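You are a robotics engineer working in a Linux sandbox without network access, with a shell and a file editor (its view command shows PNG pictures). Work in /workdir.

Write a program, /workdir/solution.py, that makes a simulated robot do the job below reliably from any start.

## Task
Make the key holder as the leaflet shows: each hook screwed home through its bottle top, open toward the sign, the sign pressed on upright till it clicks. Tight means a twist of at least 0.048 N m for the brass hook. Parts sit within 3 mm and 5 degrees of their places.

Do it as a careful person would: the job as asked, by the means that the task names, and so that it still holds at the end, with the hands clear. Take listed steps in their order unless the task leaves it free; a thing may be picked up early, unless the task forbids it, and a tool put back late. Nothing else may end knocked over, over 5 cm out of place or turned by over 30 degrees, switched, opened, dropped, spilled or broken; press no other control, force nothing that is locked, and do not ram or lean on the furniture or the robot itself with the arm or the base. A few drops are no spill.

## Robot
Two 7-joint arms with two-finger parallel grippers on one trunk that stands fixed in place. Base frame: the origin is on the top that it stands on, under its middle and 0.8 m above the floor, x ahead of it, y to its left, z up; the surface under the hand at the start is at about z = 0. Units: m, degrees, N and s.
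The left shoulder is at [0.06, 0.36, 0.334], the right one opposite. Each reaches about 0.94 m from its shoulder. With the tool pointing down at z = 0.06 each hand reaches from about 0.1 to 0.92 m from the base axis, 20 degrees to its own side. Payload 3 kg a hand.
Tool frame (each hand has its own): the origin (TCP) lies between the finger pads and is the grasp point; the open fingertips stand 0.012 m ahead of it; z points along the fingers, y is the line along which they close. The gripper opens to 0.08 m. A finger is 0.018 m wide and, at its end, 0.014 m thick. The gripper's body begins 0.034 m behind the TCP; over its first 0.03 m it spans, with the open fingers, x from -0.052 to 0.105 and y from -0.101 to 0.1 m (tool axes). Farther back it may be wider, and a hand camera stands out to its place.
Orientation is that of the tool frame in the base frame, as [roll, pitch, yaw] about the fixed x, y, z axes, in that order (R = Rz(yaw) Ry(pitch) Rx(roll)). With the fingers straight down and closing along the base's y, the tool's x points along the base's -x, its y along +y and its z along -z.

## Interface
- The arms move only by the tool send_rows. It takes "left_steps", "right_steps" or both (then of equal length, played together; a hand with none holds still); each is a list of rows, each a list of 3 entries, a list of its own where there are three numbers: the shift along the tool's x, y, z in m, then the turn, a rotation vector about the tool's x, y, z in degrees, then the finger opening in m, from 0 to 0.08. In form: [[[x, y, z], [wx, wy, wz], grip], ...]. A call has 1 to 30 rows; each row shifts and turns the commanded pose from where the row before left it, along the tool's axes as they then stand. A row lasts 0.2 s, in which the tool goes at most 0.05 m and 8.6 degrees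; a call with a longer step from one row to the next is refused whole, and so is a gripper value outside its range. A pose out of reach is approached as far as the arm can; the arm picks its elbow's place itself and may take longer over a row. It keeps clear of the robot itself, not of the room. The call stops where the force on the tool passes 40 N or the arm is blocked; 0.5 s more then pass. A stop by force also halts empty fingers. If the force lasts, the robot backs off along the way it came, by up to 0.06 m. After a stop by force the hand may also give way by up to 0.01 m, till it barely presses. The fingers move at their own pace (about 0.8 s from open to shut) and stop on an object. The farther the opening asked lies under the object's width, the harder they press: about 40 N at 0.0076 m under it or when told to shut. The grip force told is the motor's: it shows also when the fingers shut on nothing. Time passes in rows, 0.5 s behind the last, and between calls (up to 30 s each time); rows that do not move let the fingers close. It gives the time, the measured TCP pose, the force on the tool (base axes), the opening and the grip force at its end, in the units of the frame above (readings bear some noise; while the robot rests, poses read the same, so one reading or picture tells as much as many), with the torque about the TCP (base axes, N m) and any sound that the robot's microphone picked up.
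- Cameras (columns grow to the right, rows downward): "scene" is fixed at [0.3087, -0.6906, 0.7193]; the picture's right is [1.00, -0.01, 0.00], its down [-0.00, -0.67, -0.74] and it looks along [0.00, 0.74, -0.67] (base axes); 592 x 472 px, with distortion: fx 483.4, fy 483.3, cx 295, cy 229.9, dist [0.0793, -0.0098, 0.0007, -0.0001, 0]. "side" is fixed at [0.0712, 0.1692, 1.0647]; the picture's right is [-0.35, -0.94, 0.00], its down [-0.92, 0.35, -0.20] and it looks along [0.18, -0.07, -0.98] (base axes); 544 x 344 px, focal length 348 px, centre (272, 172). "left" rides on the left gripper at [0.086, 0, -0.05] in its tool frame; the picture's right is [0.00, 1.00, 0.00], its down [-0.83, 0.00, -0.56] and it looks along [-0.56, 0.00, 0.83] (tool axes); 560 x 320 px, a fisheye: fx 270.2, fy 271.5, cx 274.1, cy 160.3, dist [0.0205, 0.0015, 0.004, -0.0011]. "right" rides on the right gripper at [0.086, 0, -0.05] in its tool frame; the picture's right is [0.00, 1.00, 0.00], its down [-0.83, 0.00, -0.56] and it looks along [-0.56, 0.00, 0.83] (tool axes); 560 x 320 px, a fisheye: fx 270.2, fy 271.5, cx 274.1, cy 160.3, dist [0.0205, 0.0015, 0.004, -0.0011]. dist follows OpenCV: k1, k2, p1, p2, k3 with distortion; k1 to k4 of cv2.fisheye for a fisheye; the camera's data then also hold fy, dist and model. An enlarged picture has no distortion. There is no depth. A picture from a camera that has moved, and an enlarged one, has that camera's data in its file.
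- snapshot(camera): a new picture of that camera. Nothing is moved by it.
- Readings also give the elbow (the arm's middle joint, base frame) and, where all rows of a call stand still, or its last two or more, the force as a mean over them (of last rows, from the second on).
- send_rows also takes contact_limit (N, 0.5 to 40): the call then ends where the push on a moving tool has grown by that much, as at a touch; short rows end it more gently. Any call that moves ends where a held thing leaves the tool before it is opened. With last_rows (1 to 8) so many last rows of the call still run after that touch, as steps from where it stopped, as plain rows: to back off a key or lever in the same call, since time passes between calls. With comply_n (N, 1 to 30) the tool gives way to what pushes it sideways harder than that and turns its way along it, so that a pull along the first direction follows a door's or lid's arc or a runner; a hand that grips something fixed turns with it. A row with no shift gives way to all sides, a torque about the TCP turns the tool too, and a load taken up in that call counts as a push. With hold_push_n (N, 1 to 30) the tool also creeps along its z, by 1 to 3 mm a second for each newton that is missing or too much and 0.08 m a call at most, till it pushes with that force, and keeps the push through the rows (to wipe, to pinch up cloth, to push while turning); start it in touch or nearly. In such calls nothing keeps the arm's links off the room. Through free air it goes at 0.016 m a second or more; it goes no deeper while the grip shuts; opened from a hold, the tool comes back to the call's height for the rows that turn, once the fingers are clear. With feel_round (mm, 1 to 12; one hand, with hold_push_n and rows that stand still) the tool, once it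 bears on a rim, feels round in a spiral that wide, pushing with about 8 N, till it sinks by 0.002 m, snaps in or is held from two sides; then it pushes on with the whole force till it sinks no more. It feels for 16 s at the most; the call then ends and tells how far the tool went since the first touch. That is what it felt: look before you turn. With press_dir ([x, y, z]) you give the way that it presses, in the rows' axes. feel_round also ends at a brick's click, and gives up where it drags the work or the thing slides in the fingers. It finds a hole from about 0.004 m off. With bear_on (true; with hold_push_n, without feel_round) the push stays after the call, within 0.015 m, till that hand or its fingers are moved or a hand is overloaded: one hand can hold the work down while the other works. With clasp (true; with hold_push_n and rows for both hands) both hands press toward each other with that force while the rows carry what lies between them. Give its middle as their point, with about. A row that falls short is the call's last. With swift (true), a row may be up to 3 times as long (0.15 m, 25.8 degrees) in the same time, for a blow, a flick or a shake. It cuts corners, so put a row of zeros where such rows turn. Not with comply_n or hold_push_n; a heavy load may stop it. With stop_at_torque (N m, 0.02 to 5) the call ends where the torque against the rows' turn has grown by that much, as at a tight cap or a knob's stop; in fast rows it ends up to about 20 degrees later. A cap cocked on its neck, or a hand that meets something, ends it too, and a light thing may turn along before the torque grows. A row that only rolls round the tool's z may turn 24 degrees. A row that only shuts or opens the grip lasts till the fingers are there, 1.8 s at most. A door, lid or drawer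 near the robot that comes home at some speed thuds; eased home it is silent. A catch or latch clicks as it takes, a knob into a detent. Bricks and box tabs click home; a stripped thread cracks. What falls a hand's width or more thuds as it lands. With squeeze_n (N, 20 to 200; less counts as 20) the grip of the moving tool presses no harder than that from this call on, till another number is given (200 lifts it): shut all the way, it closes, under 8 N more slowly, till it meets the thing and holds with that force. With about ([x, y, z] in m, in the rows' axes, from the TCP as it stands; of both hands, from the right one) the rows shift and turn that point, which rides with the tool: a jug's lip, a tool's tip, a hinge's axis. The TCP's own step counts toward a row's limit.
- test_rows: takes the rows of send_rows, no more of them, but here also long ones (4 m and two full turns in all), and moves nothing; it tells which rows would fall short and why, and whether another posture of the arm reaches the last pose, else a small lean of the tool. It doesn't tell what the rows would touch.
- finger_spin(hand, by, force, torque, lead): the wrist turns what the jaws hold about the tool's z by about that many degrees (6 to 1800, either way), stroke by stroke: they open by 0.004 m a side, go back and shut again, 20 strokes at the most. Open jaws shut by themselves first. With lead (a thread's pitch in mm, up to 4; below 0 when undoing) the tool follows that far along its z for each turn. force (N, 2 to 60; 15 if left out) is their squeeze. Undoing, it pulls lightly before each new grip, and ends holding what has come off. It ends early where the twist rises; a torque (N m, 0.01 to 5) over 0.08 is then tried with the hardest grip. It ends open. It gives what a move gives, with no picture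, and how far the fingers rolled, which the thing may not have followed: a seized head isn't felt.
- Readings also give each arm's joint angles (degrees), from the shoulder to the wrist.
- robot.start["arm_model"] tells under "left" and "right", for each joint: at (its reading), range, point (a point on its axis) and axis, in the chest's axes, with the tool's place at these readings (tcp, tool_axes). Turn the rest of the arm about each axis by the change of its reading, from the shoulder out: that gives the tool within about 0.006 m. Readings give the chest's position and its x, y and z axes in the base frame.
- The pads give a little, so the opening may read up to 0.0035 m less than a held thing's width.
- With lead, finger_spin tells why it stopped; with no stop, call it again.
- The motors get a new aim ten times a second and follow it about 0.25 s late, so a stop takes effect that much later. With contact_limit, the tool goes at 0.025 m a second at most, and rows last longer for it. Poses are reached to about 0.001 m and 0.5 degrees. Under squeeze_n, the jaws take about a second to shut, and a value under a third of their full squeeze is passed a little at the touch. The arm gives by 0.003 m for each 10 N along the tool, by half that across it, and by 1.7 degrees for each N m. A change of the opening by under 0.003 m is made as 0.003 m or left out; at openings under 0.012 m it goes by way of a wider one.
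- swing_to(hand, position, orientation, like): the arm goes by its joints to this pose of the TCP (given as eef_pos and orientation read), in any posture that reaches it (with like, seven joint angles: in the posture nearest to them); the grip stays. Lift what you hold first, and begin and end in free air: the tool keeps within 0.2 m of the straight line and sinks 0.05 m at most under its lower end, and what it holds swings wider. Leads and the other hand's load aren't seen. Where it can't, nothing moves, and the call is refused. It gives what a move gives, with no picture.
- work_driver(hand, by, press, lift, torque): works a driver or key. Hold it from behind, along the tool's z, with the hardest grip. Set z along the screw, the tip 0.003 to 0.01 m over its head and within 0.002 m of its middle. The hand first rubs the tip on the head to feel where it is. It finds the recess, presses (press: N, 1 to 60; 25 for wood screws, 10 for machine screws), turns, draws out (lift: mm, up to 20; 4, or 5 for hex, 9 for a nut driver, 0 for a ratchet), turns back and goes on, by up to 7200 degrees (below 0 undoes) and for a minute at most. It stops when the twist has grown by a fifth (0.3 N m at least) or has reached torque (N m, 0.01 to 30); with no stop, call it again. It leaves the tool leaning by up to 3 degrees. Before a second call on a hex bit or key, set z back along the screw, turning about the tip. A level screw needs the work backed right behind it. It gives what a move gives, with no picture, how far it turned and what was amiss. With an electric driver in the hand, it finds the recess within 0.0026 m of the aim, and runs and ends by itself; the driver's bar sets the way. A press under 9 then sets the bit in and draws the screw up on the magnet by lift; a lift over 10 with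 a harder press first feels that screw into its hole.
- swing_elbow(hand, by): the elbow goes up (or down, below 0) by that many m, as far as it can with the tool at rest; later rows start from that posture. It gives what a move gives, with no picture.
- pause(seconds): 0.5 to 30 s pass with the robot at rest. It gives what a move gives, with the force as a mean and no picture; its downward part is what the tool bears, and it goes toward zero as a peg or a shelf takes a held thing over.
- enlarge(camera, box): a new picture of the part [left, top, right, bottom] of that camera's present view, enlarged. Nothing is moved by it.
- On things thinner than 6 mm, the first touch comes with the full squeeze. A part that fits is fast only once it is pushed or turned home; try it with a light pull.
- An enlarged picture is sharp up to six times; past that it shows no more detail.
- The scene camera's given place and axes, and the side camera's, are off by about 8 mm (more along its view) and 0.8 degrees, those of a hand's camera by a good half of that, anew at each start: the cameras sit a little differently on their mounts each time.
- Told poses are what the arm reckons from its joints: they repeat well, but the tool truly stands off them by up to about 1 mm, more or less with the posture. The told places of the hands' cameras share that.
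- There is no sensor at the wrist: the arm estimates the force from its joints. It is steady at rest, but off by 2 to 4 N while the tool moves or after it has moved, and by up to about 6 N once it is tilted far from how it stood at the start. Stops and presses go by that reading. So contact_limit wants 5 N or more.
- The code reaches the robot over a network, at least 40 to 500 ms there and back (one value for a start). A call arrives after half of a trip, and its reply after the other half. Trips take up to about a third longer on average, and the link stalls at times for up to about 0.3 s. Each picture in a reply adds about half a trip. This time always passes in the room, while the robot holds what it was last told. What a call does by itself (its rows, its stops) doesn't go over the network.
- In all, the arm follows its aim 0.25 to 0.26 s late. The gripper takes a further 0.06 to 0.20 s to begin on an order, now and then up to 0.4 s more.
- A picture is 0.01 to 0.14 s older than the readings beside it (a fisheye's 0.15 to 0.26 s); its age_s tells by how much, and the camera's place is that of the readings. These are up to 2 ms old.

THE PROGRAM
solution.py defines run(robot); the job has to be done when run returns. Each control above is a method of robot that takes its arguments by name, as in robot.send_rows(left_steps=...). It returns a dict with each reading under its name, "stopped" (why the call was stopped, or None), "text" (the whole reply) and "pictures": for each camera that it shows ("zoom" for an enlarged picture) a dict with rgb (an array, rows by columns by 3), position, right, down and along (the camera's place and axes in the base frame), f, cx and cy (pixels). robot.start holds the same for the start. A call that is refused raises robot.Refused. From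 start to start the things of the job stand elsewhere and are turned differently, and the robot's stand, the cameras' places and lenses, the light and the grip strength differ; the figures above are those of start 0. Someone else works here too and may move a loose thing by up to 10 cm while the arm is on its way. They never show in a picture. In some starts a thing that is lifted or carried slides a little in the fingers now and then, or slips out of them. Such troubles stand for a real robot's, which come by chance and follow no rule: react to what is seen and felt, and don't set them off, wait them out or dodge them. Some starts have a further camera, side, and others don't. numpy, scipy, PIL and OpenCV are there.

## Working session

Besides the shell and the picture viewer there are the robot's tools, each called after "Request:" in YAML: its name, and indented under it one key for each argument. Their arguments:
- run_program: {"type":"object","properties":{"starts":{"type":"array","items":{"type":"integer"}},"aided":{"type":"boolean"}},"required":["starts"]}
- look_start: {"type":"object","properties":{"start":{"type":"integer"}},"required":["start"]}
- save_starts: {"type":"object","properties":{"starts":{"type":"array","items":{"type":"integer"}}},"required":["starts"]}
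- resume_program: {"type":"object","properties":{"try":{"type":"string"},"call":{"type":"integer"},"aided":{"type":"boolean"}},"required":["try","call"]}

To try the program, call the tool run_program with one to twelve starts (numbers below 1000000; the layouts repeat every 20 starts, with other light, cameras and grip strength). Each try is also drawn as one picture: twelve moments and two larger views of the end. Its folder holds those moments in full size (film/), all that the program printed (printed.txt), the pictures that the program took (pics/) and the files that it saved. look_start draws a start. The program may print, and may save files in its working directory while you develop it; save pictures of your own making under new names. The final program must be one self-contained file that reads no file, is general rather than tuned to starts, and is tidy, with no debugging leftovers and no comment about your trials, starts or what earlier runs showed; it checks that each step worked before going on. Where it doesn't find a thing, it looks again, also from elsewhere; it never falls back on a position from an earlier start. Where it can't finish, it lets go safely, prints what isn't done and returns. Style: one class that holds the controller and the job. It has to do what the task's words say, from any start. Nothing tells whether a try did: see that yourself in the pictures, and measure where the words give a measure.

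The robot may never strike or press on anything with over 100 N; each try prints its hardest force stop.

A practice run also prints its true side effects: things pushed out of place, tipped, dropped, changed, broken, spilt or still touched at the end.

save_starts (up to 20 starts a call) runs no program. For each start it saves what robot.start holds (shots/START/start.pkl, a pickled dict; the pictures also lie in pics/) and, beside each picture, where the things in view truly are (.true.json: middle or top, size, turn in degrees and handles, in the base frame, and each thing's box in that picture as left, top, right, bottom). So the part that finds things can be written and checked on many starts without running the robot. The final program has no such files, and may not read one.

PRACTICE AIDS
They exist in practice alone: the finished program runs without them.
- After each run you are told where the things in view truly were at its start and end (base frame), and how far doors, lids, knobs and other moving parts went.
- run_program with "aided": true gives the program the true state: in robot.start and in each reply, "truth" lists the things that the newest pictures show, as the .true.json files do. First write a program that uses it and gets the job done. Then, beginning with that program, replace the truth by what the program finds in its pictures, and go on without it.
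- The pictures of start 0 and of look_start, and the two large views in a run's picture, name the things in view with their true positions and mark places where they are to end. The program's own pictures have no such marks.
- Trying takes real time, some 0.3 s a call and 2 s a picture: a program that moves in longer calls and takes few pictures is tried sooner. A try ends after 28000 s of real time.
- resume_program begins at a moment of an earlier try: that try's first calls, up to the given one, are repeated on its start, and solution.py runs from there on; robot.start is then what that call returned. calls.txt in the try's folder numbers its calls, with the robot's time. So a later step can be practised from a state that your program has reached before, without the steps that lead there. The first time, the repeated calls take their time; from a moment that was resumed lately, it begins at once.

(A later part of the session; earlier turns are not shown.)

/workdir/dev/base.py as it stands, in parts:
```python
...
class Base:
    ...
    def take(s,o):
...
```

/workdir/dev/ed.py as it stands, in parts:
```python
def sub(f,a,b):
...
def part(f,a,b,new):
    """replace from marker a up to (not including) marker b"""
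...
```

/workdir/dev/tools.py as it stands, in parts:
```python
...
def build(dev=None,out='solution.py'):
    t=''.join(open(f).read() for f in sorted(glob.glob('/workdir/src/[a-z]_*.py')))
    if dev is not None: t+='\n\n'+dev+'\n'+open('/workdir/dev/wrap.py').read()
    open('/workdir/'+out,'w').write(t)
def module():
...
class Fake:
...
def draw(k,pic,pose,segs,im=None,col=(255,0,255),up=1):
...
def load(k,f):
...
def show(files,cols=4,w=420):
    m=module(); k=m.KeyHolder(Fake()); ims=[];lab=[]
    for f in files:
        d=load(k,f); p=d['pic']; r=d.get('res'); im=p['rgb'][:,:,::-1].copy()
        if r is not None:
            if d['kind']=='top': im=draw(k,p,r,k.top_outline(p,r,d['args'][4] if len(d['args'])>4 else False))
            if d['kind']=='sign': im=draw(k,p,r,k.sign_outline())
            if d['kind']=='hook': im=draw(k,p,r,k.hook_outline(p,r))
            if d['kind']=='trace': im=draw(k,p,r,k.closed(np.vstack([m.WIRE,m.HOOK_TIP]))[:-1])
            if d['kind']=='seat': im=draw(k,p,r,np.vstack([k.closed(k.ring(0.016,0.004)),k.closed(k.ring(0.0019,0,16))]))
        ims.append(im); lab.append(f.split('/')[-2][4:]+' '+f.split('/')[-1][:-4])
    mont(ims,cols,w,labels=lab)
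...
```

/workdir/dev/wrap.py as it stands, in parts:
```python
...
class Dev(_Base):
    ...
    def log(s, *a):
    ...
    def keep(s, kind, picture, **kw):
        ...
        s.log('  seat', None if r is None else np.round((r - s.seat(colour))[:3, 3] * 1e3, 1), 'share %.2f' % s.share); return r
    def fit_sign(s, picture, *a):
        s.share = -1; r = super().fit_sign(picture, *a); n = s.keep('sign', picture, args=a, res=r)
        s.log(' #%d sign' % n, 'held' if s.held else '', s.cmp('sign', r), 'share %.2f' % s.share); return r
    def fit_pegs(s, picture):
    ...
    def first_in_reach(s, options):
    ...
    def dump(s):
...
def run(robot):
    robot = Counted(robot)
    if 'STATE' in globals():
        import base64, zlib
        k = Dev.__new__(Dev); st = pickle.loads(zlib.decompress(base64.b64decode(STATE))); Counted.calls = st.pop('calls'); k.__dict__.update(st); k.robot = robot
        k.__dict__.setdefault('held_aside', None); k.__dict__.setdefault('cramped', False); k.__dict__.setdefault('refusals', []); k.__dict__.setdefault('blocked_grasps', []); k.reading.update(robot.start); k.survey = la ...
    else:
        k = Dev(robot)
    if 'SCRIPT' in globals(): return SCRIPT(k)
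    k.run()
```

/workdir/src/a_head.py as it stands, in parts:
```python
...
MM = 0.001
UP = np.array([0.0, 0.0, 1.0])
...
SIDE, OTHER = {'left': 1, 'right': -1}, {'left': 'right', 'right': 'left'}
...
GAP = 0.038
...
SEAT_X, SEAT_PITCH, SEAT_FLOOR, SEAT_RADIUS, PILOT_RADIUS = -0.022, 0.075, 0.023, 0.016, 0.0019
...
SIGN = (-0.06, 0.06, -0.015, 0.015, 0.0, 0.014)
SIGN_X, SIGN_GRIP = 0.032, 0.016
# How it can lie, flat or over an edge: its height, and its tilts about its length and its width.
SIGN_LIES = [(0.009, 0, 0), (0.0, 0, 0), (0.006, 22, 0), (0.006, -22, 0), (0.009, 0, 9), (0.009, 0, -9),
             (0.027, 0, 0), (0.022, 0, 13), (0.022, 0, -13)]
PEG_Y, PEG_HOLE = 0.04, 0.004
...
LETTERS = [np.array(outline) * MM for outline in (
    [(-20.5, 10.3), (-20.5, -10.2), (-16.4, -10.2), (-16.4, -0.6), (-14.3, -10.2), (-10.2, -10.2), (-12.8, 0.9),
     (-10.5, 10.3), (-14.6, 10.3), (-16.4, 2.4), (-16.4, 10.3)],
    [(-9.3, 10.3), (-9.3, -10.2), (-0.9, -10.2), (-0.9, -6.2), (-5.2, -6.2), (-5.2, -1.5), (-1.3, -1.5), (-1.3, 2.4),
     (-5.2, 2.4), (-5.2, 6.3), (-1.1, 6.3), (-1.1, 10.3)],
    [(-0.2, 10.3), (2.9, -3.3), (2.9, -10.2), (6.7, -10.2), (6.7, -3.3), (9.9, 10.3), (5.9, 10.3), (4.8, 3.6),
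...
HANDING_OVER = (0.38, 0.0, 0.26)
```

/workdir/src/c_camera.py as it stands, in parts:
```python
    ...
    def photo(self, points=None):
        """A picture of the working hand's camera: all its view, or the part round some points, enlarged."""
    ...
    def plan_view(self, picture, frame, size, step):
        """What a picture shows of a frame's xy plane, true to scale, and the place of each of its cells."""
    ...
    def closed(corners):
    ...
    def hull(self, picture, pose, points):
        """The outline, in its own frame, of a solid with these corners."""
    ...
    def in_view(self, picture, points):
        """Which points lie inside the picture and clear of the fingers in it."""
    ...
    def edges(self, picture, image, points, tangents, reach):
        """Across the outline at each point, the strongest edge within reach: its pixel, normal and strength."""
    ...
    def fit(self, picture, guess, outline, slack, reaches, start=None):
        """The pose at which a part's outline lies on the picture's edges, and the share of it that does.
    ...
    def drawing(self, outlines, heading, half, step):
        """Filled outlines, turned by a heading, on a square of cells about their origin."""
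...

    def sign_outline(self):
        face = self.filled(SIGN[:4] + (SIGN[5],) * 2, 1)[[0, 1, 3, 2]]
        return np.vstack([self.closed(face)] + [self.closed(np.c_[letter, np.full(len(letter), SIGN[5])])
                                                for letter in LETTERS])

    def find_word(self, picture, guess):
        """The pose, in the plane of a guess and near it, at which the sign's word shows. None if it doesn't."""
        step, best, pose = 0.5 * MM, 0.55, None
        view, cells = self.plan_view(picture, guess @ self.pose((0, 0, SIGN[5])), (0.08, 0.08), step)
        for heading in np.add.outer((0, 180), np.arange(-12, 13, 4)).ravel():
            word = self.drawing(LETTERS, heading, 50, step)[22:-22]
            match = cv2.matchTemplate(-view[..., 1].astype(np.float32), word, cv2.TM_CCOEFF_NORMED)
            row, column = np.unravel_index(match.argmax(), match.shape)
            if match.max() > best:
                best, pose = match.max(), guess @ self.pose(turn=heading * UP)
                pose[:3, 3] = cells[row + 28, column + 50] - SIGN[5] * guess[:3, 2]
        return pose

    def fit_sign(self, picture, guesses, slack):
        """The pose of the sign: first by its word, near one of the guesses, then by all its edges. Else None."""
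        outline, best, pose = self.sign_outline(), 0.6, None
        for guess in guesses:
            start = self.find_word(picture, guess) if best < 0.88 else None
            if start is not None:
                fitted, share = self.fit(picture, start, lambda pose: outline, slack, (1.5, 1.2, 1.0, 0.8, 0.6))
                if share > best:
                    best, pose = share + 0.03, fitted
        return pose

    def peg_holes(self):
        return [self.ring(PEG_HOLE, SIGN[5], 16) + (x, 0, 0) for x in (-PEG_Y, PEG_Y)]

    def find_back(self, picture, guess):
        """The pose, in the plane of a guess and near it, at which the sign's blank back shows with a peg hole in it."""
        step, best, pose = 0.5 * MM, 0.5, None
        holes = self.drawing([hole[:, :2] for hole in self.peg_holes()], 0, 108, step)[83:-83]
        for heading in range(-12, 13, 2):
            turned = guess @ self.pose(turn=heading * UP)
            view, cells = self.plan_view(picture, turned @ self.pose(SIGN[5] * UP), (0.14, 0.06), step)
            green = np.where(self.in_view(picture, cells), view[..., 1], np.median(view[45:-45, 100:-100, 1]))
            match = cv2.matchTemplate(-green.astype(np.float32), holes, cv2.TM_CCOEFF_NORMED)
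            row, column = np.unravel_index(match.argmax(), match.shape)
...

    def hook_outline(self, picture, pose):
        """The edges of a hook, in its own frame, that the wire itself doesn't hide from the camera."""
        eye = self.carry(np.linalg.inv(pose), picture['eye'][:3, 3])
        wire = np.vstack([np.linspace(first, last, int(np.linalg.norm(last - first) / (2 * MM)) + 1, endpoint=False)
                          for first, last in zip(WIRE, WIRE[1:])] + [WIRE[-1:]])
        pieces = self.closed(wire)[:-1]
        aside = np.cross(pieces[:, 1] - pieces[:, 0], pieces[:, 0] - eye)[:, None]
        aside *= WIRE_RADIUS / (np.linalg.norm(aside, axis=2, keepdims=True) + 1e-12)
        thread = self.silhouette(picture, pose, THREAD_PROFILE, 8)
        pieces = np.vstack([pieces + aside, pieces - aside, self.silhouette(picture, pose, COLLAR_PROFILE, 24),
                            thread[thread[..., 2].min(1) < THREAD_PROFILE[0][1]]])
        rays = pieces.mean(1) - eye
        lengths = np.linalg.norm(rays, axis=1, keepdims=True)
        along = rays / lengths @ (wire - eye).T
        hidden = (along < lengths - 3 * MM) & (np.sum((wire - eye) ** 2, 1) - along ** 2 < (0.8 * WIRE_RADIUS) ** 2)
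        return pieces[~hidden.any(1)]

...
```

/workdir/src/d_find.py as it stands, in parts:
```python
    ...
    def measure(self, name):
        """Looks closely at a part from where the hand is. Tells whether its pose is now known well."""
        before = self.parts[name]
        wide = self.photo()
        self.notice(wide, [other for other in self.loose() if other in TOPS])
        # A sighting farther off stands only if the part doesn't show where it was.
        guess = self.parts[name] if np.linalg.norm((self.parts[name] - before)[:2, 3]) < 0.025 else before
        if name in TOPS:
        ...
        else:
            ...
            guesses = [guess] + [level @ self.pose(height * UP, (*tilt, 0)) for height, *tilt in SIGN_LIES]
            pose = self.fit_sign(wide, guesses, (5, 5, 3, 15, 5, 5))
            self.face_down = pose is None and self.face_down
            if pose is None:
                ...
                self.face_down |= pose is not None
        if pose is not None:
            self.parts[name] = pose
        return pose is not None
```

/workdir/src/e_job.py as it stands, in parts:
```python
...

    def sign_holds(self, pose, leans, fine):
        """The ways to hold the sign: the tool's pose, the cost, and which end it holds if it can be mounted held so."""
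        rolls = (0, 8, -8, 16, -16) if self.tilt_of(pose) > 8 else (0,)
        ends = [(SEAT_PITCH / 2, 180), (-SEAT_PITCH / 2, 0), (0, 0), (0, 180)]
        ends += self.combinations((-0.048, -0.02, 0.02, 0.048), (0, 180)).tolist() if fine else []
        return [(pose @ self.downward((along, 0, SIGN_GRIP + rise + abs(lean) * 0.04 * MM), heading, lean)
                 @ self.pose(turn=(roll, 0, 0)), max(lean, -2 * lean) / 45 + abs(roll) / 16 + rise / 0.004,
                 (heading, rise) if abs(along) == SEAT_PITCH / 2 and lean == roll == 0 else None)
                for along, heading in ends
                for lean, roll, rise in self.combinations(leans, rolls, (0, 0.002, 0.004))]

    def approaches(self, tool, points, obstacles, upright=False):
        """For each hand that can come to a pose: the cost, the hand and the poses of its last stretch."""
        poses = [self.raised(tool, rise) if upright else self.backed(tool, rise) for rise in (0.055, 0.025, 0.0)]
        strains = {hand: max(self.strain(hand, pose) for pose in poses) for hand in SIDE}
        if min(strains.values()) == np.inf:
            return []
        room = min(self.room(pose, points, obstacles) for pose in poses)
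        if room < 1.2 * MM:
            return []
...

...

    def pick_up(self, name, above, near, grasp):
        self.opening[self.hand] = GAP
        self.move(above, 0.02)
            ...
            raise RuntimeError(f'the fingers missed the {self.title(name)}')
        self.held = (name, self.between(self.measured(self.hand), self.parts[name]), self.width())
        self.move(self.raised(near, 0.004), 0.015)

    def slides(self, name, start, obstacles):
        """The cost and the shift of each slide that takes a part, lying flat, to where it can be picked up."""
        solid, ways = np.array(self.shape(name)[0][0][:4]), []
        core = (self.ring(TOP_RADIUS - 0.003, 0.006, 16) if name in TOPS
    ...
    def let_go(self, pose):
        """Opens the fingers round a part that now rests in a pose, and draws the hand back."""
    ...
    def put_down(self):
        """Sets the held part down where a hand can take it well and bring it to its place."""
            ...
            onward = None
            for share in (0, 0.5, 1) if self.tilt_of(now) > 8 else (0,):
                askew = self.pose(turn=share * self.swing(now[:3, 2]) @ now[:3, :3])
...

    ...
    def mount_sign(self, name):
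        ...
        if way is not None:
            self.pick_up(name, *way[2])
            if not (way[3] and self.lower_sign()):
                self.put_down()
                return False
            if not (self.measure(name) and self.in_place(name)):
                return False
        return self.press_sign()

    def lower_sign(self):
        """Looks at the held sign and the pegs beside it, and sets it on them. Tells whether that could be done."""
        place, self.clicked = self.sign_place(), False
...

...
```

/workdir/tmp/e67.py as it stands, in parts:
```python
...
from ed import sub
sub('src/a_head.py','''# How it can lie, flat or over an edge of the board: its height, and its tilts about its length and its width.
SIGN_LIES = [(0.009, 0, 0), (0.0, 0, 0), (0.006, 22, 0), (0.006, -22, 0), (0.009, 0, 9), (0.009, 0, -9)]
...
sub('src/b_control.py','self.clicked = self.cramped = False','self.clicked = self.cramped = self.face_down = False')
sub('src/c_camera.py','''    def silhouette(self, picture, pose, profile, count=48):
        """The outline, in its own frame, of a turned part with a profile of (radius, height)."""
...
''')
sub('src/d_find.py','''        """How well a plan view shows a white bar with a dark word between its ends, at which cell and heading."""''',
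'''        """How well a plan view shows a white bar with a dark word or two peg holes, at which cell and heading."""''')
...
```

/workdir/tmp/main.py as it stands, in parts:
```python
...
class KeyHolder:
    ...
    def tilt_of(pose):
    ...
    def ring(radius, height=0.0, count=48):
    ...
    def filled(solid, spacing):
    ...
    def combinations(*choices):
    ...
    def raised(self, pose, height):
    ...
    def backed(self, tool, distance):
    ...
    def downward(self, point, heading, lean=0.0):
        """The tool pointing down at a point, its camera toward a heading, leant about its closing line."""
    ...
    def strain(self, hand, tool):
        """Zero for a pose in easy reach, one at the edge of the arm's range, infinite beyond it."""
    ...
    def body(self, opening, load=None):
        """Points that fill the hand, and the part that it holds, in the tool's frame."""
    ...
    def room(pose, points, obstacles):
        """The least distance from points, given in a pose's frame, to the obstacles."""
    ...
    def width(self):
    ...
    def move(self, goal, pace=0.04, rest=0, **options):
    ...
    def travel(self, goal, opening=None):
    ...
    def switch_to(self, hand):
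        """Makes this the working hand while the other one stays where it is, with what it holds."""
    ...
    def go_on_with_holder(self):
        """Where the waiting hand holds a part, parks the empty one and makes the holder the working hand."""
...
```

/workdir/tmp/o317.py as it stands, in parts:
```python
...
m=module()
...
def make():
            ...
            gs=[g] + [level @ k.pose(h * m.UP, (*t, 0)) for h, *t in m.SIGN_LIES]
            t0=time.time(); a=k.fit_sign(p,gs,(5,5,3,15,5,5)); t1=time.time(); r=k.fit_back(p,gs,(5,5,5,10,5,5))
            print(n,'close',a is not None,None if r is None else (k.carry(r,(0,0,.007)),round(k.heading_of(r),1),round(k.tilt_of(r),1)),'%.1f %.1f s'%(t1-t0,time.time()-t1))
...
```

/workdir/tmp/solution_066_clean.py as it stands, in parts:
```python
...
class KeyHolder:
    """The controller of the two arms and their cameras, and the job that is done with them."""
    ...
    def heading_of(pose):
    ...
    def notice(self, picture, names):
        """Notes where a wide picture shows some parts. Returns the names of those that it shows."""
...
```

View /workdir/tmp/a.png

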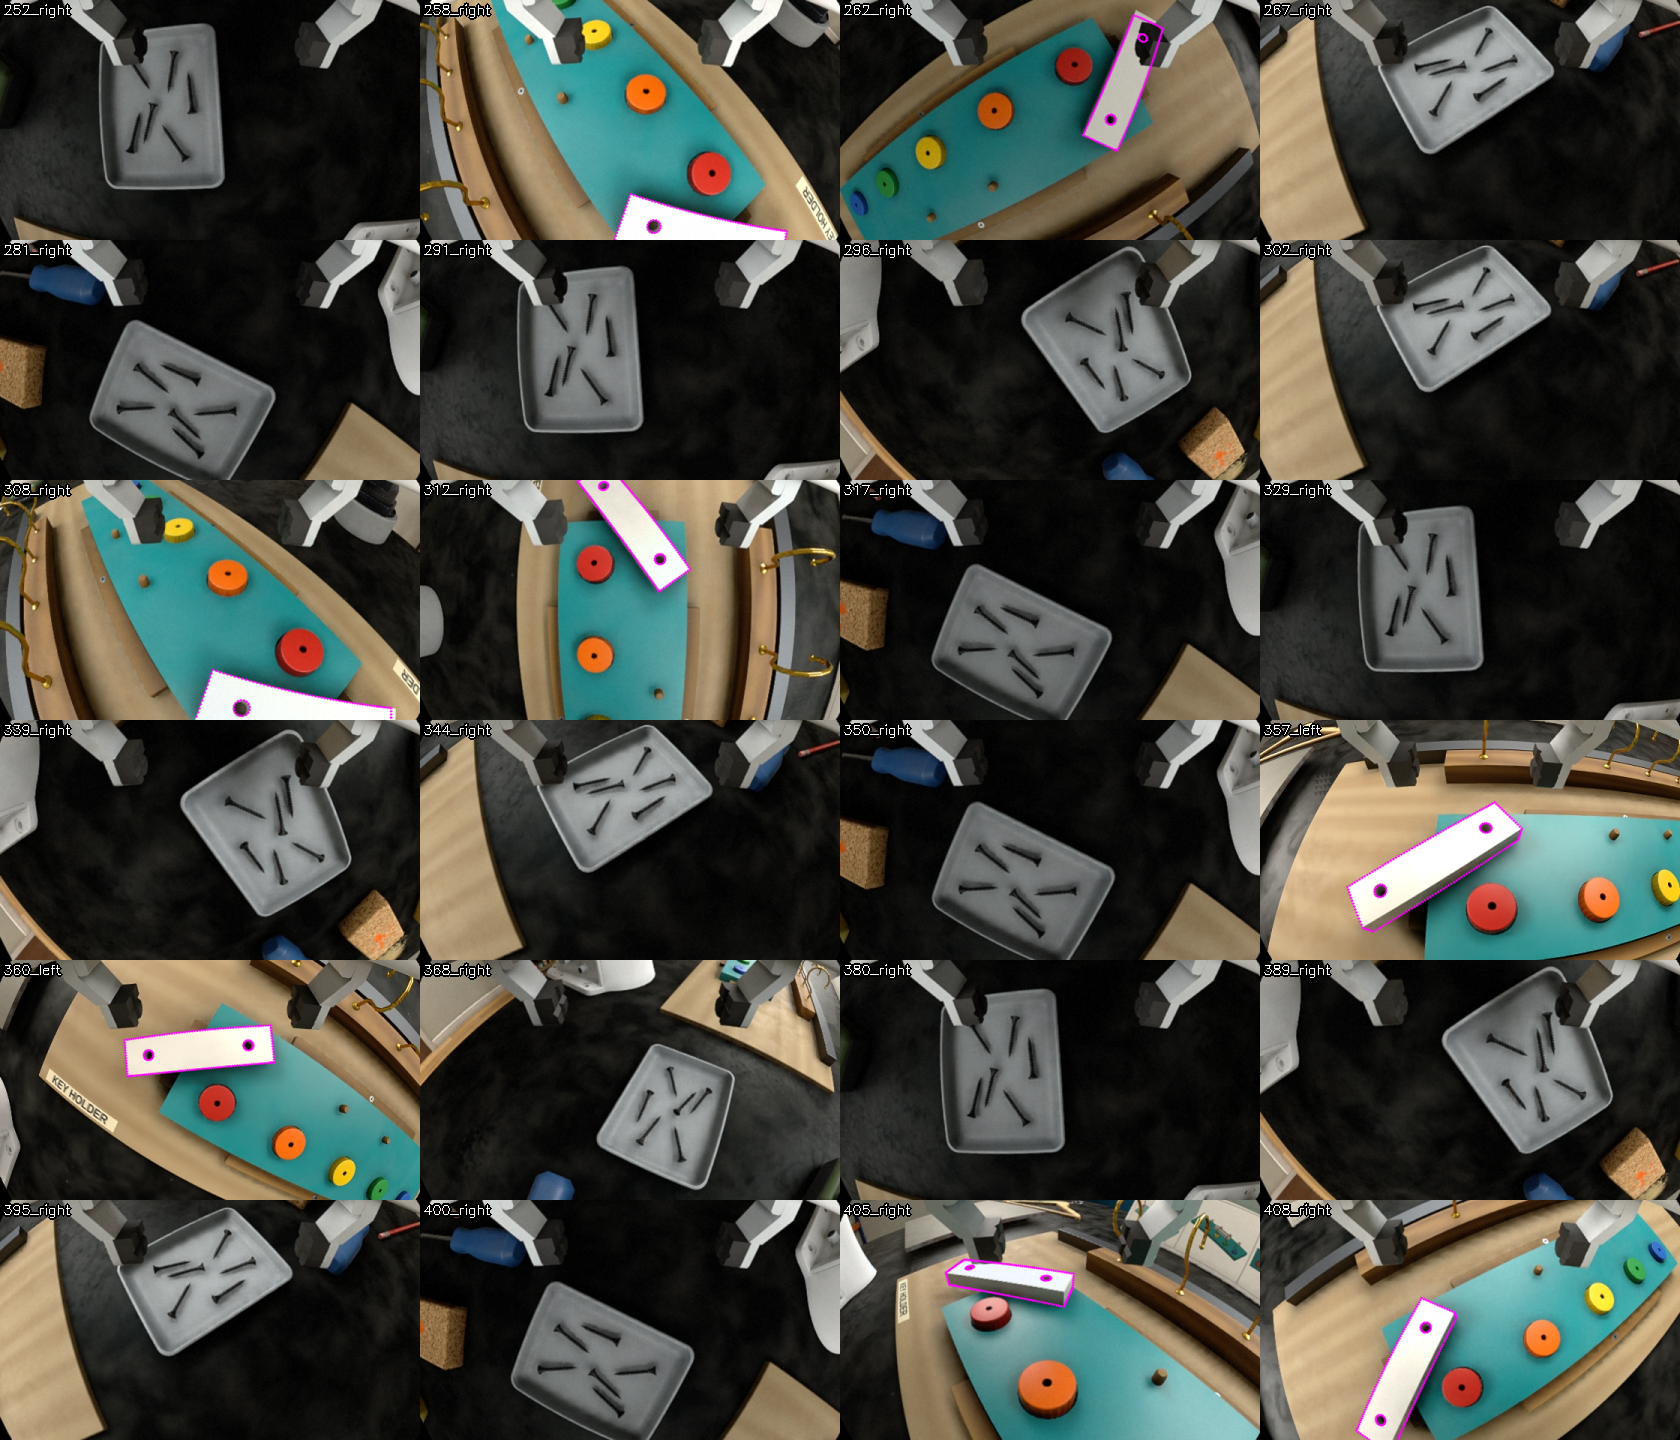

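```bash
cd /workdir; cat > tmp/e68.py <<'E'
import sys; sys.path.insert(0,'dev')
from ed import sub, part
sub('src/a_head.py','''SIGN_LIES = [(0.009, 0, 0), (0.0, 0, 0), (0.006, 22, 0), (0.006, -22, 0), (0.009, 0, 9), (0.009, 0, -9),
             (0.027, 0, 0), (0.022, 0, 13), (0.022, 0, -13)]''','''SIGN_LIES = [(0.009, 0, 0), (0.0, 0, 0), (0.027, 0, 0), (0.006, 22, 0), (0.006, -22, 0), (0.009, 0, 9), (0.009, 0, -9),
             (0.022, 0, 13), (0.022, 0, -13)]''')
part('src/c_camera.py','    def sign_outline(self):','    def find_word','''    def peg_holes(self):
        return [self.ring(PEG_HOLE, SIGN[5], 16) + (x, 0, 0) for x in (-PEG_Y, PEG_Y)]

    def face_outline(self):
        face = self.filled(SIGN[:4] + (SIGN[5],) * 2, 1)[[0, 1, 3, 2]]
        return np.vstack([self.closed(face)] + [self.closed(np.c_[letter, np.full(len(letter), SIGN[5])])
                                                for letter in LETTERS])

    def back_outline(self, picture, pose):
        return np.vstack([self.hull(picture, pose, self.filled(SIGN, 1)), *map(self.closed, self.peg_holes())])

''')
part('src/c_camera.py','    def fit_sign(self','    def hook_outline','''    def find_peg_holes(self, picture, guess):
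        """The pose, in the plane of a guess and near it, at which the sign's back shows a hole or both. Else None."""
        step, best, pose = 0.5 * MM, 0.5, None
        holes = self.drawing([hole[:, :2] for hole in self.peg_holes()], 0, 108, step)[83:-83]
        for heading in range(-12, 13, 2):
            turned = guess @ self.pose(turn=heading * UP)
            view, cells = self.plan_view(picture, turned @ self.pose((0, 0, SIGN[5])), (0.14, 0.06), step)
            view = np.where(self.in_view(picture, cells), view[..., 1], np.median(view[45:-45, 100:-100, 1]))
            match = cv2.matchTemplate(-view.astype(np.float32), holes, cv2.TM_CCOEFF_NORMED)
            row, column = np.unravel_index(match.argmax(), match.shape)
            if match.max() > best:
                best, pose = match.max(), turned
                pose[:3, 3] = cells[row + 25, column + 108] - SIGN[5] * guess[:3, 2]
        return pose

    def fit_sign(self, picture, guesses, slack, back=False):
        """The pose of the sign, with z out of its face or back. None if that side doesn't show near one of the guesses.

        It is found first by its word or its holes, then by all its edges.
        """
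        def outline(pose):
            return self.back_outline(picture, pose) if back else self.face_outline()

        find = self.find_peg_holes if back else self.find_word
        reaches = (4, 3, 2, 1.2, 0.8, 0.6) if back else (1.5, 1.2, 1.0, 0.8, 0.6)
        best, pose = 0.6, None
        for guess in guesses:
            start = find(picture, guess) if best < 0.88 else None
            if start is not None:
                fitted, share = self.fit(picture, start, outline, slack, reaches)
                if share > best:
                    best, pose = share + 0.03, fitted
        return pose

''')
part('src/d_find.py','            pose = self.fit_sign(wide, guesses','        if pose is not None:\n            self.parts[name] = pose','''            face = self.fit_sign(wide, guesses, (5, 5, 3, 15, 5, 5))
            pose = self.fit_sign(wide, guesses, (5, 5, 8, 8, 4, 5), back=True) if face is None else face
            self.face_down = face is None and pose is not None
''')
part('src/e_job.py','    def sign_holds','    def approaches','''    def sign_holds(self, pose, leans, fine):
        """The ways to hold the sign: the tool's pose, the cost, and which end it holds if it can be mounted held so.

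        Face down, it is best held with a lean, so that it can be held out to the other hand.
        """
        rolls = (0, 8, -8, 16, -16) if self.tilt_of(pose) > 8 else (0,)
        ends = [(SEAT_PITCH / 2, 180), (-SEAT_PITCH / 2, 0), (0, 0), (0, 180)]
        ends += self.combinations((-0.048, -0.02, 0.02, 0.048), (0, 180)).tolist() if fine else []
        holds = []
        for along, heading in ends:
            for lean, roll, rise in self.combinations(leans, rolls, (0, 0.002, 0.004)):
                tool = pose @ self.downward((along, 0, SIGN_GRIP + rise + abs(lean) * 0.04 * MM), heading, lean)
                awkward = abs(lean - 30) / 30 - 10 * abs(along) if self.face_down else max(lean, -2 * lean) / 45
                mounts = abs(along) == SEAT_PITCH / 2 and lean == roll == 0 and not self.face_down
                holds.append((tool @ self.pose(turn=(roll, 0, 0)), awkward + abs(roll) / 16 + rise / 0.004,
                              (heading, rise) if mounts else None))
        return holds

''')
sub('src/e_job.py','''    def pick_up(self, name, above, near, grasp):
''','''    def take(self, name, above, near, grasp):
''')
sub('src/e_job.py','''self.parts[name]), self.width())
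        self.move(self.raised(near, 0.004), 0.015)
''','''self.parts[name]), self.width())

    def pick_up(self, name, above, near, grasp):
        self.take(name, above, near, grasp)
        self.move(self.raised(near, 0.004), 0.015)
''')
sub('src/e_job.py','if self.tilt_of(now) > 8 else (0,):','if 8 < self.tilt_of(now) < 55 else (0,):')
sub('src/e_job.py','''            self.pick_up(name, *way[2])
            if not (way[3] and self.lower_sign()):
                self.put_down()
                return False
''','''            self.pick_up(name, *way[2])
            if self.face_down:
                self.turn_sign()
            if not (way[3] and self.lower_sign()):
                self.put_down()
                return False
''')
sub('src/e_job.py','''    def lower_sign(self):
''','''    def second_holds(self, face, giving):
        """The cost and the pose of each way to take the sign by its face from a tool that holds it by its back."""
        holds = [(awkward, face @ hold) for hold, awkward, _ in self.sign_holds(np.eye(4), (0, 15, 30), True)]
        return [(awkward, tool) for awkward, tool in holds
                if tool[2, 2] < -0.3 and np.linalg.norm((tool - giving)[:3, 3]) > 0.045]

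    def hold_out_sign(self):
        """Holds the sign, gripped by its back, with its face toward the other hand. Returns that face's pose."""
        in_hand = self.held[1] @ self.pose((0, 0, SIGN[5]), (180, 0, 0))
        obstacles, points, taker, ways = self.obstacles(), self.body(GAP, self.held), OTHER[self.hand], []
        for aside, tilt, end in self.combinations(range(-40, 41, 20), range(60, 121, 15), (0, 180)):
            face = (self.pose(HANDING_OVER, (90 * SIDE[taker] + aside) * UP) @ self.pose(turn=(0, tilt, 0))
                    @ self.pose(turn=end * UP))
            tool = face @ np.linalg.inv(in_hand)
            if tool[2, 2] < -0.3 and self.room(tool, points, obstacles) > 0.016:
                taking = min([awkward + self.strain(taker, hold) for awkward, hold in self.second_holds(face, tool)]
                             + [np.inf])
                ways.append((self.strain(self.hand, tool) + taking + (abs(aside) + abs(tilt - 90)) / 60, self.hand,
                             [tool]))
        way = self.first_in_reach(ways)
        if way is None:
            raise RuntimeError("the hand can't hold out the sign")
        self.travel(way[2][0])
        return self.aim[self.hand] @ in_hand

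    def turn_sign(self):
        """Hands the sign, picked up face down, to the other hand, which looks at it and takes it by its face."""
        giver, taker = self.hand, OTHER[self.hand]
        self.parts['sign'] = self.hold_out_sign()
        self.switch_to(taker)

        def taking():
            obstacles, points = self.obstacles(but='sign'), self.body(GAP)
            way = self.first_in_reach([(cost + awkward, hand, poses)
                                       for awkward, tool in self.second_holds(self.parts['sign'], self.aim[giver])
                                       for cost, hand, poses in self.approaches(tool, points, obstacles)
                                       if hand == taker])
            if way is None:
                raise RuntimeError("the other hand can't take the sign")
            return way[2]

        self.travel(self.backed(taking()[0], 0.03), 0.06)
        face = self.fit_sign(self.photo(), [self.parts['sign']], (5, 3, 5, 5, 10, 3))
        if face is None:
            raise RuntimeError("the sign's face doesn't show in the other hand")
        self.parts['sign'] = face
        self.take('sign', *taking())
        self.switch_to(giver)
        self.face_down = False
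        self.let_go(face)
        self.go_on_with_holder()

    def lower_sign(self):
''')
sub('dev/wrap.py','''    def fit_sign(s, picture, *a):
        s.share = -1; r = super().fit_sign(picture, *a); n = s.keep('sign', picture, args=a, res=r)
        s.log(' #%d sign' % n,''','''    def fit_sign(s, picture, *a, **k):
        s.share = -1; r = super().fit_sign(picture, *a, **k); n = s.keep('back' if k else 'sign', picture, args=a, res=r)
        s.log(' #%d sign' % n, k or '',''')
sub('dev/wrap.py',"k.__dict__.setdefault('cramped', False);","k.__dict__.setdefault('cramped', False); k.__dict__.setdefault('face_down', False);")
sub('dev/tools.py',"if d['kind']=='sign': im=draw(k,p,r,k.sign_outline())","if d['kind']=='sign': im=draw(k,p,r,k.face_outline())\n            if d['kind']=='back': im=draw(k,p,r,k.back_outline(p,r))")
E
python3 tmp/e68.py; sed -i 's/k.fit_back(p,gs,(5,5,5,10,5,5))/k.fit_sign(p,gs,(5,5,8,8,4,5),back=True)/' tmp/o317.py; python3 tmp/o317.py | grep close | grep -v None
ls runs/*/d*_sign.pkl | wc -l; ls runs/*/d*_wide.pkl | wc -l; nproc; cat runs/066_start317/pics/245_left.json | head -c 100
```

```text
258_right close False (array([0.3038, 0.0943, 0.0322]), np.float64(125.2), np.float64(1.0)) 0.2 0.2 s
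262_right close False (array([0.3047, 0.0954, 0.0281]), np.float64(124.9), np.float64(10.6)) 0.2 0.3 s
308_right close False (array([0.3039, 0.0942, 0.0334]), np.float64(125.2), np.float64(2.9)) 0.1 0.7 s
312_right close False (array([0.303 , 0.0953, 0.0315]), np.float64(125.5), np.float64(7.7)) 0.1 0.1 s
357_left close False (array([0.3026, 0.0952, 0.0329]), np.float64(125.0), np.float64(1.1)) 0.2 0.2 s
360_left close False (array([0.3028, 0.0947, 0.0332]), np.float64(125.2), np.float64(2.6)) 0.2 0.2 s
405_right close False (array([0.3035, 0.0959, 0.0323]), np.float64(125.6), np.float64(0.4)) 0.2 0.2 s
408_right close False (array([0.3029, 0.0954, 0.0324]), np.float64(125.1), np.float64(0.3)) 0.2 0.2 s
396
1848
2
{"position": [0.3255, 0.2096, 0.4204], "right": [-0.0045, 1.0, 0.0019], "down": [1.0, 0.0045, -0.000
```

```bash
cd /workdir; cat > tmp/st317.py <<'E'
import sys; sys.path.insert(0,'tmp')
from o317 import *
k=make(); k.hand=None; k.parts.pop('sign',None); k.opening={'left':0.038,'right':0.038}
st={a:v for a,v in k.__dict__.items() if a not in ('robot','survey')}; st['calls']=204
st['reading']={a:v for a,v in k.reading.items() if a not in ('pictures','arm_model')}
st['lens']={h:{**l,'rgb':np.zeros_like(l['rgb'])} for h,l in k.lens.items()}
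pickle.dump(st,open('runs/066_start317/s0204.pkl','wb'))
E
python3 tmp/st317.py; python3 dev/tools.py "VERBOSE=0; HOOKS=[]
def SCRIPT(k):
    k.aim={h:k.measured(h) for h in SIDE}; k.run()" 066_start317 204
cat > tmp/reg67.py <<'E'
import sys; sys.path.insert(0,'dev')
from tools import *
import importlib.util, random
def mod(f):
    s=importlib.util.spec_from_file_location('x',f); m=importlib.util.module_from_spec(s); s.loader.exec_module(m); return m
old=mod('tmp/solution_066_clean.py'); new=module()
a=old.KeyHolder(Fake()); b=new.KeyHolder(Fake())
F=sorted(glob.glob('runs/*/d*_sign.pkl')); n=0
for f in F:
    try: d=load(b,f); load(a,f)
    except Exception as e: continue
    if d['held'] or len(d['args'])!=2 or not isinstance(d['args'][0],list): continue
    g=d['args'][0][0]; level=b.pose(g[:3,3]*(1,1,0),b.heading_of(g)*new.UP)
    G=lambda m:[g]+[level@b.pose(h*m.UP,(*t,0)) for h,*t in m.SIGN_LIES]
    r0=a.fit_sign(d['pic'],G(old),(5,5,3,15,5,5)); r1=b.fit_sign(d['pic'],G(new),(5,5,3,15,5,5)); rb=b.fit_sign(d['pic'],G(new),(5,5,8,8,4,5),back=True); n+=1
    if (r0 is None)!=(r1 is None) or (r0 is not None and np.abs(r0-r1).max()>1e-6): print(f,'changed',None if r0 is None else np.round(r0[:3,3],4),None if r1 is None else np.round(r1[:3,3],4),flush=True)
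    if rb is not None: print(f,'FALSE BACK; face found:',r1 is not None,flush=True)
print(n,'close looks',flush=True)
F=sorted(glob.glob('runs/*/d*_wide.pkl')); n=0
for f in F:
    try: d=load(b,f); load(a,f)
    except Exception as e: continue
    if d['pic']['eye'][2,3]<0.38 or 'tool' not in d['pic']: continue
    for k in (a,b): k.parts.pop('sign',None); k.notice(d['pic'],['sign'])
    p,q=a.parts.get('sign'),b.parts.get('sign'); n+=1
    if (p is None)!=(q is None) or (p is not None and np.abs(p-q)[:3,3].max()>0.004): print(f,None if p is None else np.round(p[:3,3],3),None if q is None else np.round(q[:3,3],3),flush=True)
print(n,'wide')
E
(python3 tmp/reg67.py > tmp/reg67.txt 2>&1 &) ; sleep 5; echo ok
```

```text
ok
```

Request:
resume_program:
  try: "066_start317"
  call: 204
  aided: true

```text
start 317: the program ran to its end; ended at 525 s after 93 calls; force stops 1, the hardest at 40 N; side effects: none; picture: runs/068_start317/film.png
truly, at the start (base frame, m): drilled red top middle [0.331, 0.234, 0.015], turned -12.0 degrees; drilled orange top middle [0.266, 0.174, 0.015], turned 178.0 degrees; drilled yellow top middle [0.201, -0.02, 0.015], turned -109.0 degrees; drilled green top middle [0.18, 0.041, 0.013], turned -106.0 degrees; drilled blue top middle [0.188, 0.21, 0.015], turned 165.0 degrees; brass hook middle [0.425, 0.06, 0.061], turned -90.0 degrees; brass hook middle [0.425, -0.015, 0.061], turned -90.0 degrees; brass hook middle [0.425, -0.09, 0.061], turned -90.0 degrees; brass hook middle [0.425, -0.165, 0.061], turned -90.0 degrees; brass hook middle [0.425, -0.24, 0.061], turned -90.0 degrees; white sign middle [0.41, -0.348, 0.016], turned -112.0 degrees; cordless screwdriver middle [0.488, -0.607, 0.13], turned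 -28.0 degrees; key holder leaflet middle [0.71, -0.001, 0.133], turned -96.0 degrees; direction switch middle [0.483, -0.609, 0.16], slid to 0.0 (shut 0.0, open 0.008); screwdriver trigger middle [0.498, -0.612, 0.14], slid to -0.0 (shut 0.0, open 0.008); bit holder middle [0.57, -0.651, 0.189], turned to 0.0 degrees (shut 0.0, open 360.0)
truly, at the end (base frame, m): drilled red top middle [0.274, 0.06, 0.029], turned -12.0 degrees; drilled orange top middle [0.274, -0.015, 0.029], turned 162.0 degrees; drilled yellow top middle [0.274, -0.09, 0.029], turned -123.0 degrees; drilled green top middle [0.275, -0.165, 0.029], turned -122.0 degrees; drilled blue top middle [0.275, -0.24, 0.029], turned 120.0 degrees; brass hook middle [0.425, 0.06, 0.061], turned -90.0 degrees; brass hook middle [0.425, -0.015, 0.061], turned -90.0 degrees; brass hook middle [0.425, -0.09, 0.061], turned -90.0 degrees; brass hook middle [0.425, -0.165, 0.061], turned -90.0 degrees; brass hook middle [0.425, -0.24, 0.061], turned -90.0 degrees; white sign middle [0.328, -0.09, 0.034], turned -90.0 degrees; cordless screwdriver middle [0.488, -0.607, 0.13], turned -28.0 degrees; bit holder middle [0.57, -0.651, 0.189], turned to 0.0 degrees (shut 0.0, open 360.0); battery pack middle [0.487, -0.607, 0.03], turned -28.0 degrees; silver top board middle [0.36, 0.545, 0.024], turned -88.0 degrees; orange spray button middle [0.77, -0.57, 0.19], slid to -0.0 (shut 0.0, open 0.003)
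truly, parts that move: direction switch slides from 0 (shut) to 8 (open) mm: 0 at the start, 0 to 0 on the way, 0 at the end; screwdriver trigger slides from 0 (shut) to 8 (open) mm: -0 at the start, -0 to -0 on the way, -0 at the end; bit holder turns from 0 (shut) to 360 (open) degrees: 0 at the start, 0 to 0 on the way, 0 at the end; orange spray button slides from 0 (shut) to 3 (open) mm: -0 at the start, -0 to -0 on the way, -0 at the end
[393] TROUBLE RuntimeError("the hand can't hold out the sign")
The key holder is made.
```

```bash
cd /workdir; cut -c1-230 runs/068_start317/log.txt; cat tmp/reg67.txt; ls runs | tail -3
```

```text
[353] == <lambda> call 204
[353] == -> True
[353] == mount_sign sign call 204
[353]  search sign
[357]   noticed sign [301.7  93.9  33. ] tilt 0.0 yaw 125.6 err [-0.3 -1.1 -1. ] ttilt 180 tyaw -55.0
[368]  #3 sign   NONE truth [0.302, 0.095, 0.034] share -1.00
[368]  #4 sign {'back': True}  [302.3  94.1  33.3] tilt 0.1 yaw 125.1 err [ 0.3 -0.9 -0.7] ttilt 180 tyaw -55.0 share 1.00
[379]  straightened left [-58.6, -22.2, 23.0, 133.1, 9.2, 67.8, -40.7] -> [-33.1, -20.4, 0.1, 133.3, 0.0, 67.2, -33.1] 1.6 s None 0.06
[384]  #6 sign   NONE truth [0.302, 0.095, 0.034] share -1.00
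[384]  #7 sign {'back': True}  [302.  94.  33.] tilt 0.1 yaw 125.1 err [ 0. -1. -1.] ttilt 180 tyaw -55.0 share 0.97
[390]     r 7 C at [280.7 124.4  42.5] off [ 0.2 -0.3 -0.1] F [-0.1, 0.0, 1.2] w 0.038 Tz 0.02 hd -54.9 stops so far: 1, the hardest at 40 N
[392]    shut w 0.0295
[393]  picked sign right tilt 15 lean 15 heading -55 w 0.0295
[393]   refused 0 of 10 [] FAILED
[393] TROUBLE RuntimeError("the hand can't hold out the sign")
[393] == -> False
[393] == mount_sign sign call 222
[393]  -- put_away
[393]  put down
[400]     r 10 C at [338.6 217.7  24.5] off [0.7 1.1 4. ] F [0.3, 1.0, 8.1] w 0.0295 Tz 0.12 hd -60.3 stops so far: 1, the hardest at 40 N
[416]  #9 sign   NONE truth [0.357, 0.186, 0.016] share -1.00
[416]  #10 sign {'back': True}  [356.7 185.4  14.8] tilt 0.5 yaw 119.8 err [-0.3 -0.6 -1.2] ttilt 180 tyaw -60.0 share 0.98
[423]     r 7 C at [337.5 218.4  27. ] off [-0.5  0.6 -0.2] F [0.6, -0.3, 1.3] w 0.0385 Tz 0.03 hd -60.5 stops so far: 1, the hardest at 40 N
[424]    shut w 0.0294
[425]  picked sign right tilt 30 lean 30 heading -60 w 0.0294
[433]  #11 sign   [381.    5.7 259.3] tilt 89.4 yaw -60.0 err [ 1.  -1.3 -0.7] ttilt 90 tyaw -38.0 share 0.92
[439]     l 7 C at [381.7  15.5 210.2] off [ 0.4  0.1 -1. ] F [0.0, 2.3, 1.2] w 0.0395 Tz 0.08 hd 89.4 stops so far: 1, the hardest at 40 N
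[440]    shut w 0.0295
[452]  straightened right [-135.0, 53.2, 120.4, 130.0, -44.0, 85.4, 3.8] -> [-33.8, -20.9, 0.5, 133.4, 0.4, 67.2, -33.1] 5.0 s None 0.0384
[452]  put down
[464]     l 10 C at [332.9 142.6  25.5] off [1.1 0.5 4.2] F [0.6, 0.6, 2.4] w 0.0295 Tz 0.02 hd -121.2 stops so far: 1, the hardest at 40 N STOP 10 (left
[467] == -> False
[467] == mount_sign sign call 258
[474]  #13 sign   [358.9 184.   15.3] tilt 0.2 yaw -121.1 err [ 0.9 -1.  -0.7] ttilt 0 tyaw -121.0 share 0.96
[481]     l 7 C at [339.3 151.4  25.8] off [-0.2 -0.5 -0.4] F [-0.1, -0.2, 1.9] w 0.0385 Tz 0.13 hd 58.7 stops so far: 1, the hardest at 40 N
[482]    shut w 0.0291
[483]  picked sign left tilt 0 lean 0 heading 59 w 0.0298
[486]  #14 sign  held [269.2 -91.4  83.1] tilt 0.4 yaw -90.5 err [ 0.2 -1.4 -0.9] ttilt 0 tyaw -90.0 share 0.97
[486]  #15 pegs (([ 1.3, -0.4,  0.6]), (-90.15))
[493]     l 12 C at [ 328.  -128.6   44.4] off [0.6 0.1 1.4] F [0.0, 1.1, 4.9] w 0.0291 Tz 0.02 hd 90.0 stops so far: 1, the hardest at 40 N
[496]  #17 sign   [328.6 -90.8  34.3] tilt 0.0 yaw -90.3 err [ 0.6 -0.8 -0.7] ttilt 0 tyaw -90.0 share 0.98
[502]    shut w 0.0
[506]     l 7 C at [326.2 -90.6  54.8] off [-0.4 -0.1  5.8] F [0.3, -1.1, 1.7] w 0.0 Tz 0.0 hd 179.5 stops so far: 1, the hardest at 40 N STOP 6 (left
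[507]     l 2 {'contact_limit': 40} at [326.2 -90.8  54.8] off [ 0.  -0.2  1. ] F [0.0, -0.9, 3.5] w 0.0 Tz 0.01 hd 179.5 stops so far: 1, the hardest at 40 N
[508]     l 2 {'contact_limit': 40} at [326.2 -90.8  54.7] off [ 0.  -0.2  1.9] F [-0.7, 0.3, 6.1] w 0.0 Tz 0.0 hd 179.5 stops so far: 1, the hardest at 40 N
[509]     l 2 {'contact_limit': 40} at [326.2 -90.8  54.6] off [ 0.  -0.2  2.8] F [-1.4, 1.2, 8.5] w 0.0 Tz 0.01 hd 179.5 stops so far: 1, the hardest at 40 N
[510]     l 2 {'contact_limit': 40} at [326.2 -90.8  54.6] off [ 0.  -0.2  3.8] F [-1.9, 2.2, 11.0] w 0.0 Tz 0.03 hd 179.5 stops so far: 1, the hardest at 40 N
[511]     l 2 {'contact_limit': 40} at [326.2 -90.9  54.5] off [ 0.  -0.3  4.7] F [-2.4, 3.0, 13.4] w 0.0 Tz 0.02 hd 179.5 stops so far: 1, the hardest at 40 N
[512]     l 2 {'contact_limit': 40} at [326.2 -90.9  54.5] off [ 0.  -0.3  5.7] F [-3.1, 4.0, 16.1] w 0.0 Tz 0.01 hd 179.5 stops so far: 1, the hardest at 40 N
[513]     l 2 {'contact_limit': 40} at [326.3 -91.   54.4] off [ 0.1 -0.4  6.6] F [-3.3, 4.9, 18.2] w 0.0 Tz 0.01 hd 179.5 stops so far: 1, the hardest at 40 N
[514]     l 2 {'contact_limit': 40} at [326.2 -90.8  53.6] off [ 0.  -0.2  6.8] F [-3.6, 4.9, 18.3] w 0.0 Tz 0.05 hd 179.5 heard: snap stops so far: 1, the hardest at 40 N
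[516] == -> True
[516] == fix_hook red hook call 294
[517] == -> True
[517] == fix_hook orange hook call 295
[517] == -> True
[517] == fix_hook yellow hook call 295
[517] == -> True
[517] == fix_hook green hook call 295
[517] == -> True
[517] == fix_hook blue hook call 295
[517] == -> True
[517] == park call 295
[525]  straightened left [23.6, -33.2, -48.4, 132.2, -25.5, 73.1, -11.3] -> [-33.1, -20.7, 0.1, 133.4, -0.4, 67.6, -32.6] 2.4 s None 0.038
[525] == -> True
runs/024_start55/d054_sign.pkl changed [0.3273 0.011  0.028 ] [0.3272 0.0108 0.0277]
runs/062_start211/d044_sign.pkl changed None [ 0.2009 -0.117   0.0093]
320 close looks
runs/036_start72/d303_wide.pkl [0.154 0.313 0.   ] [0.2   0.292 0.009]
runs/068_start317/d001_wide.pkl None [0.302 0.094 0.026]
313 wide
066_start318
066_start319
068_start317
```

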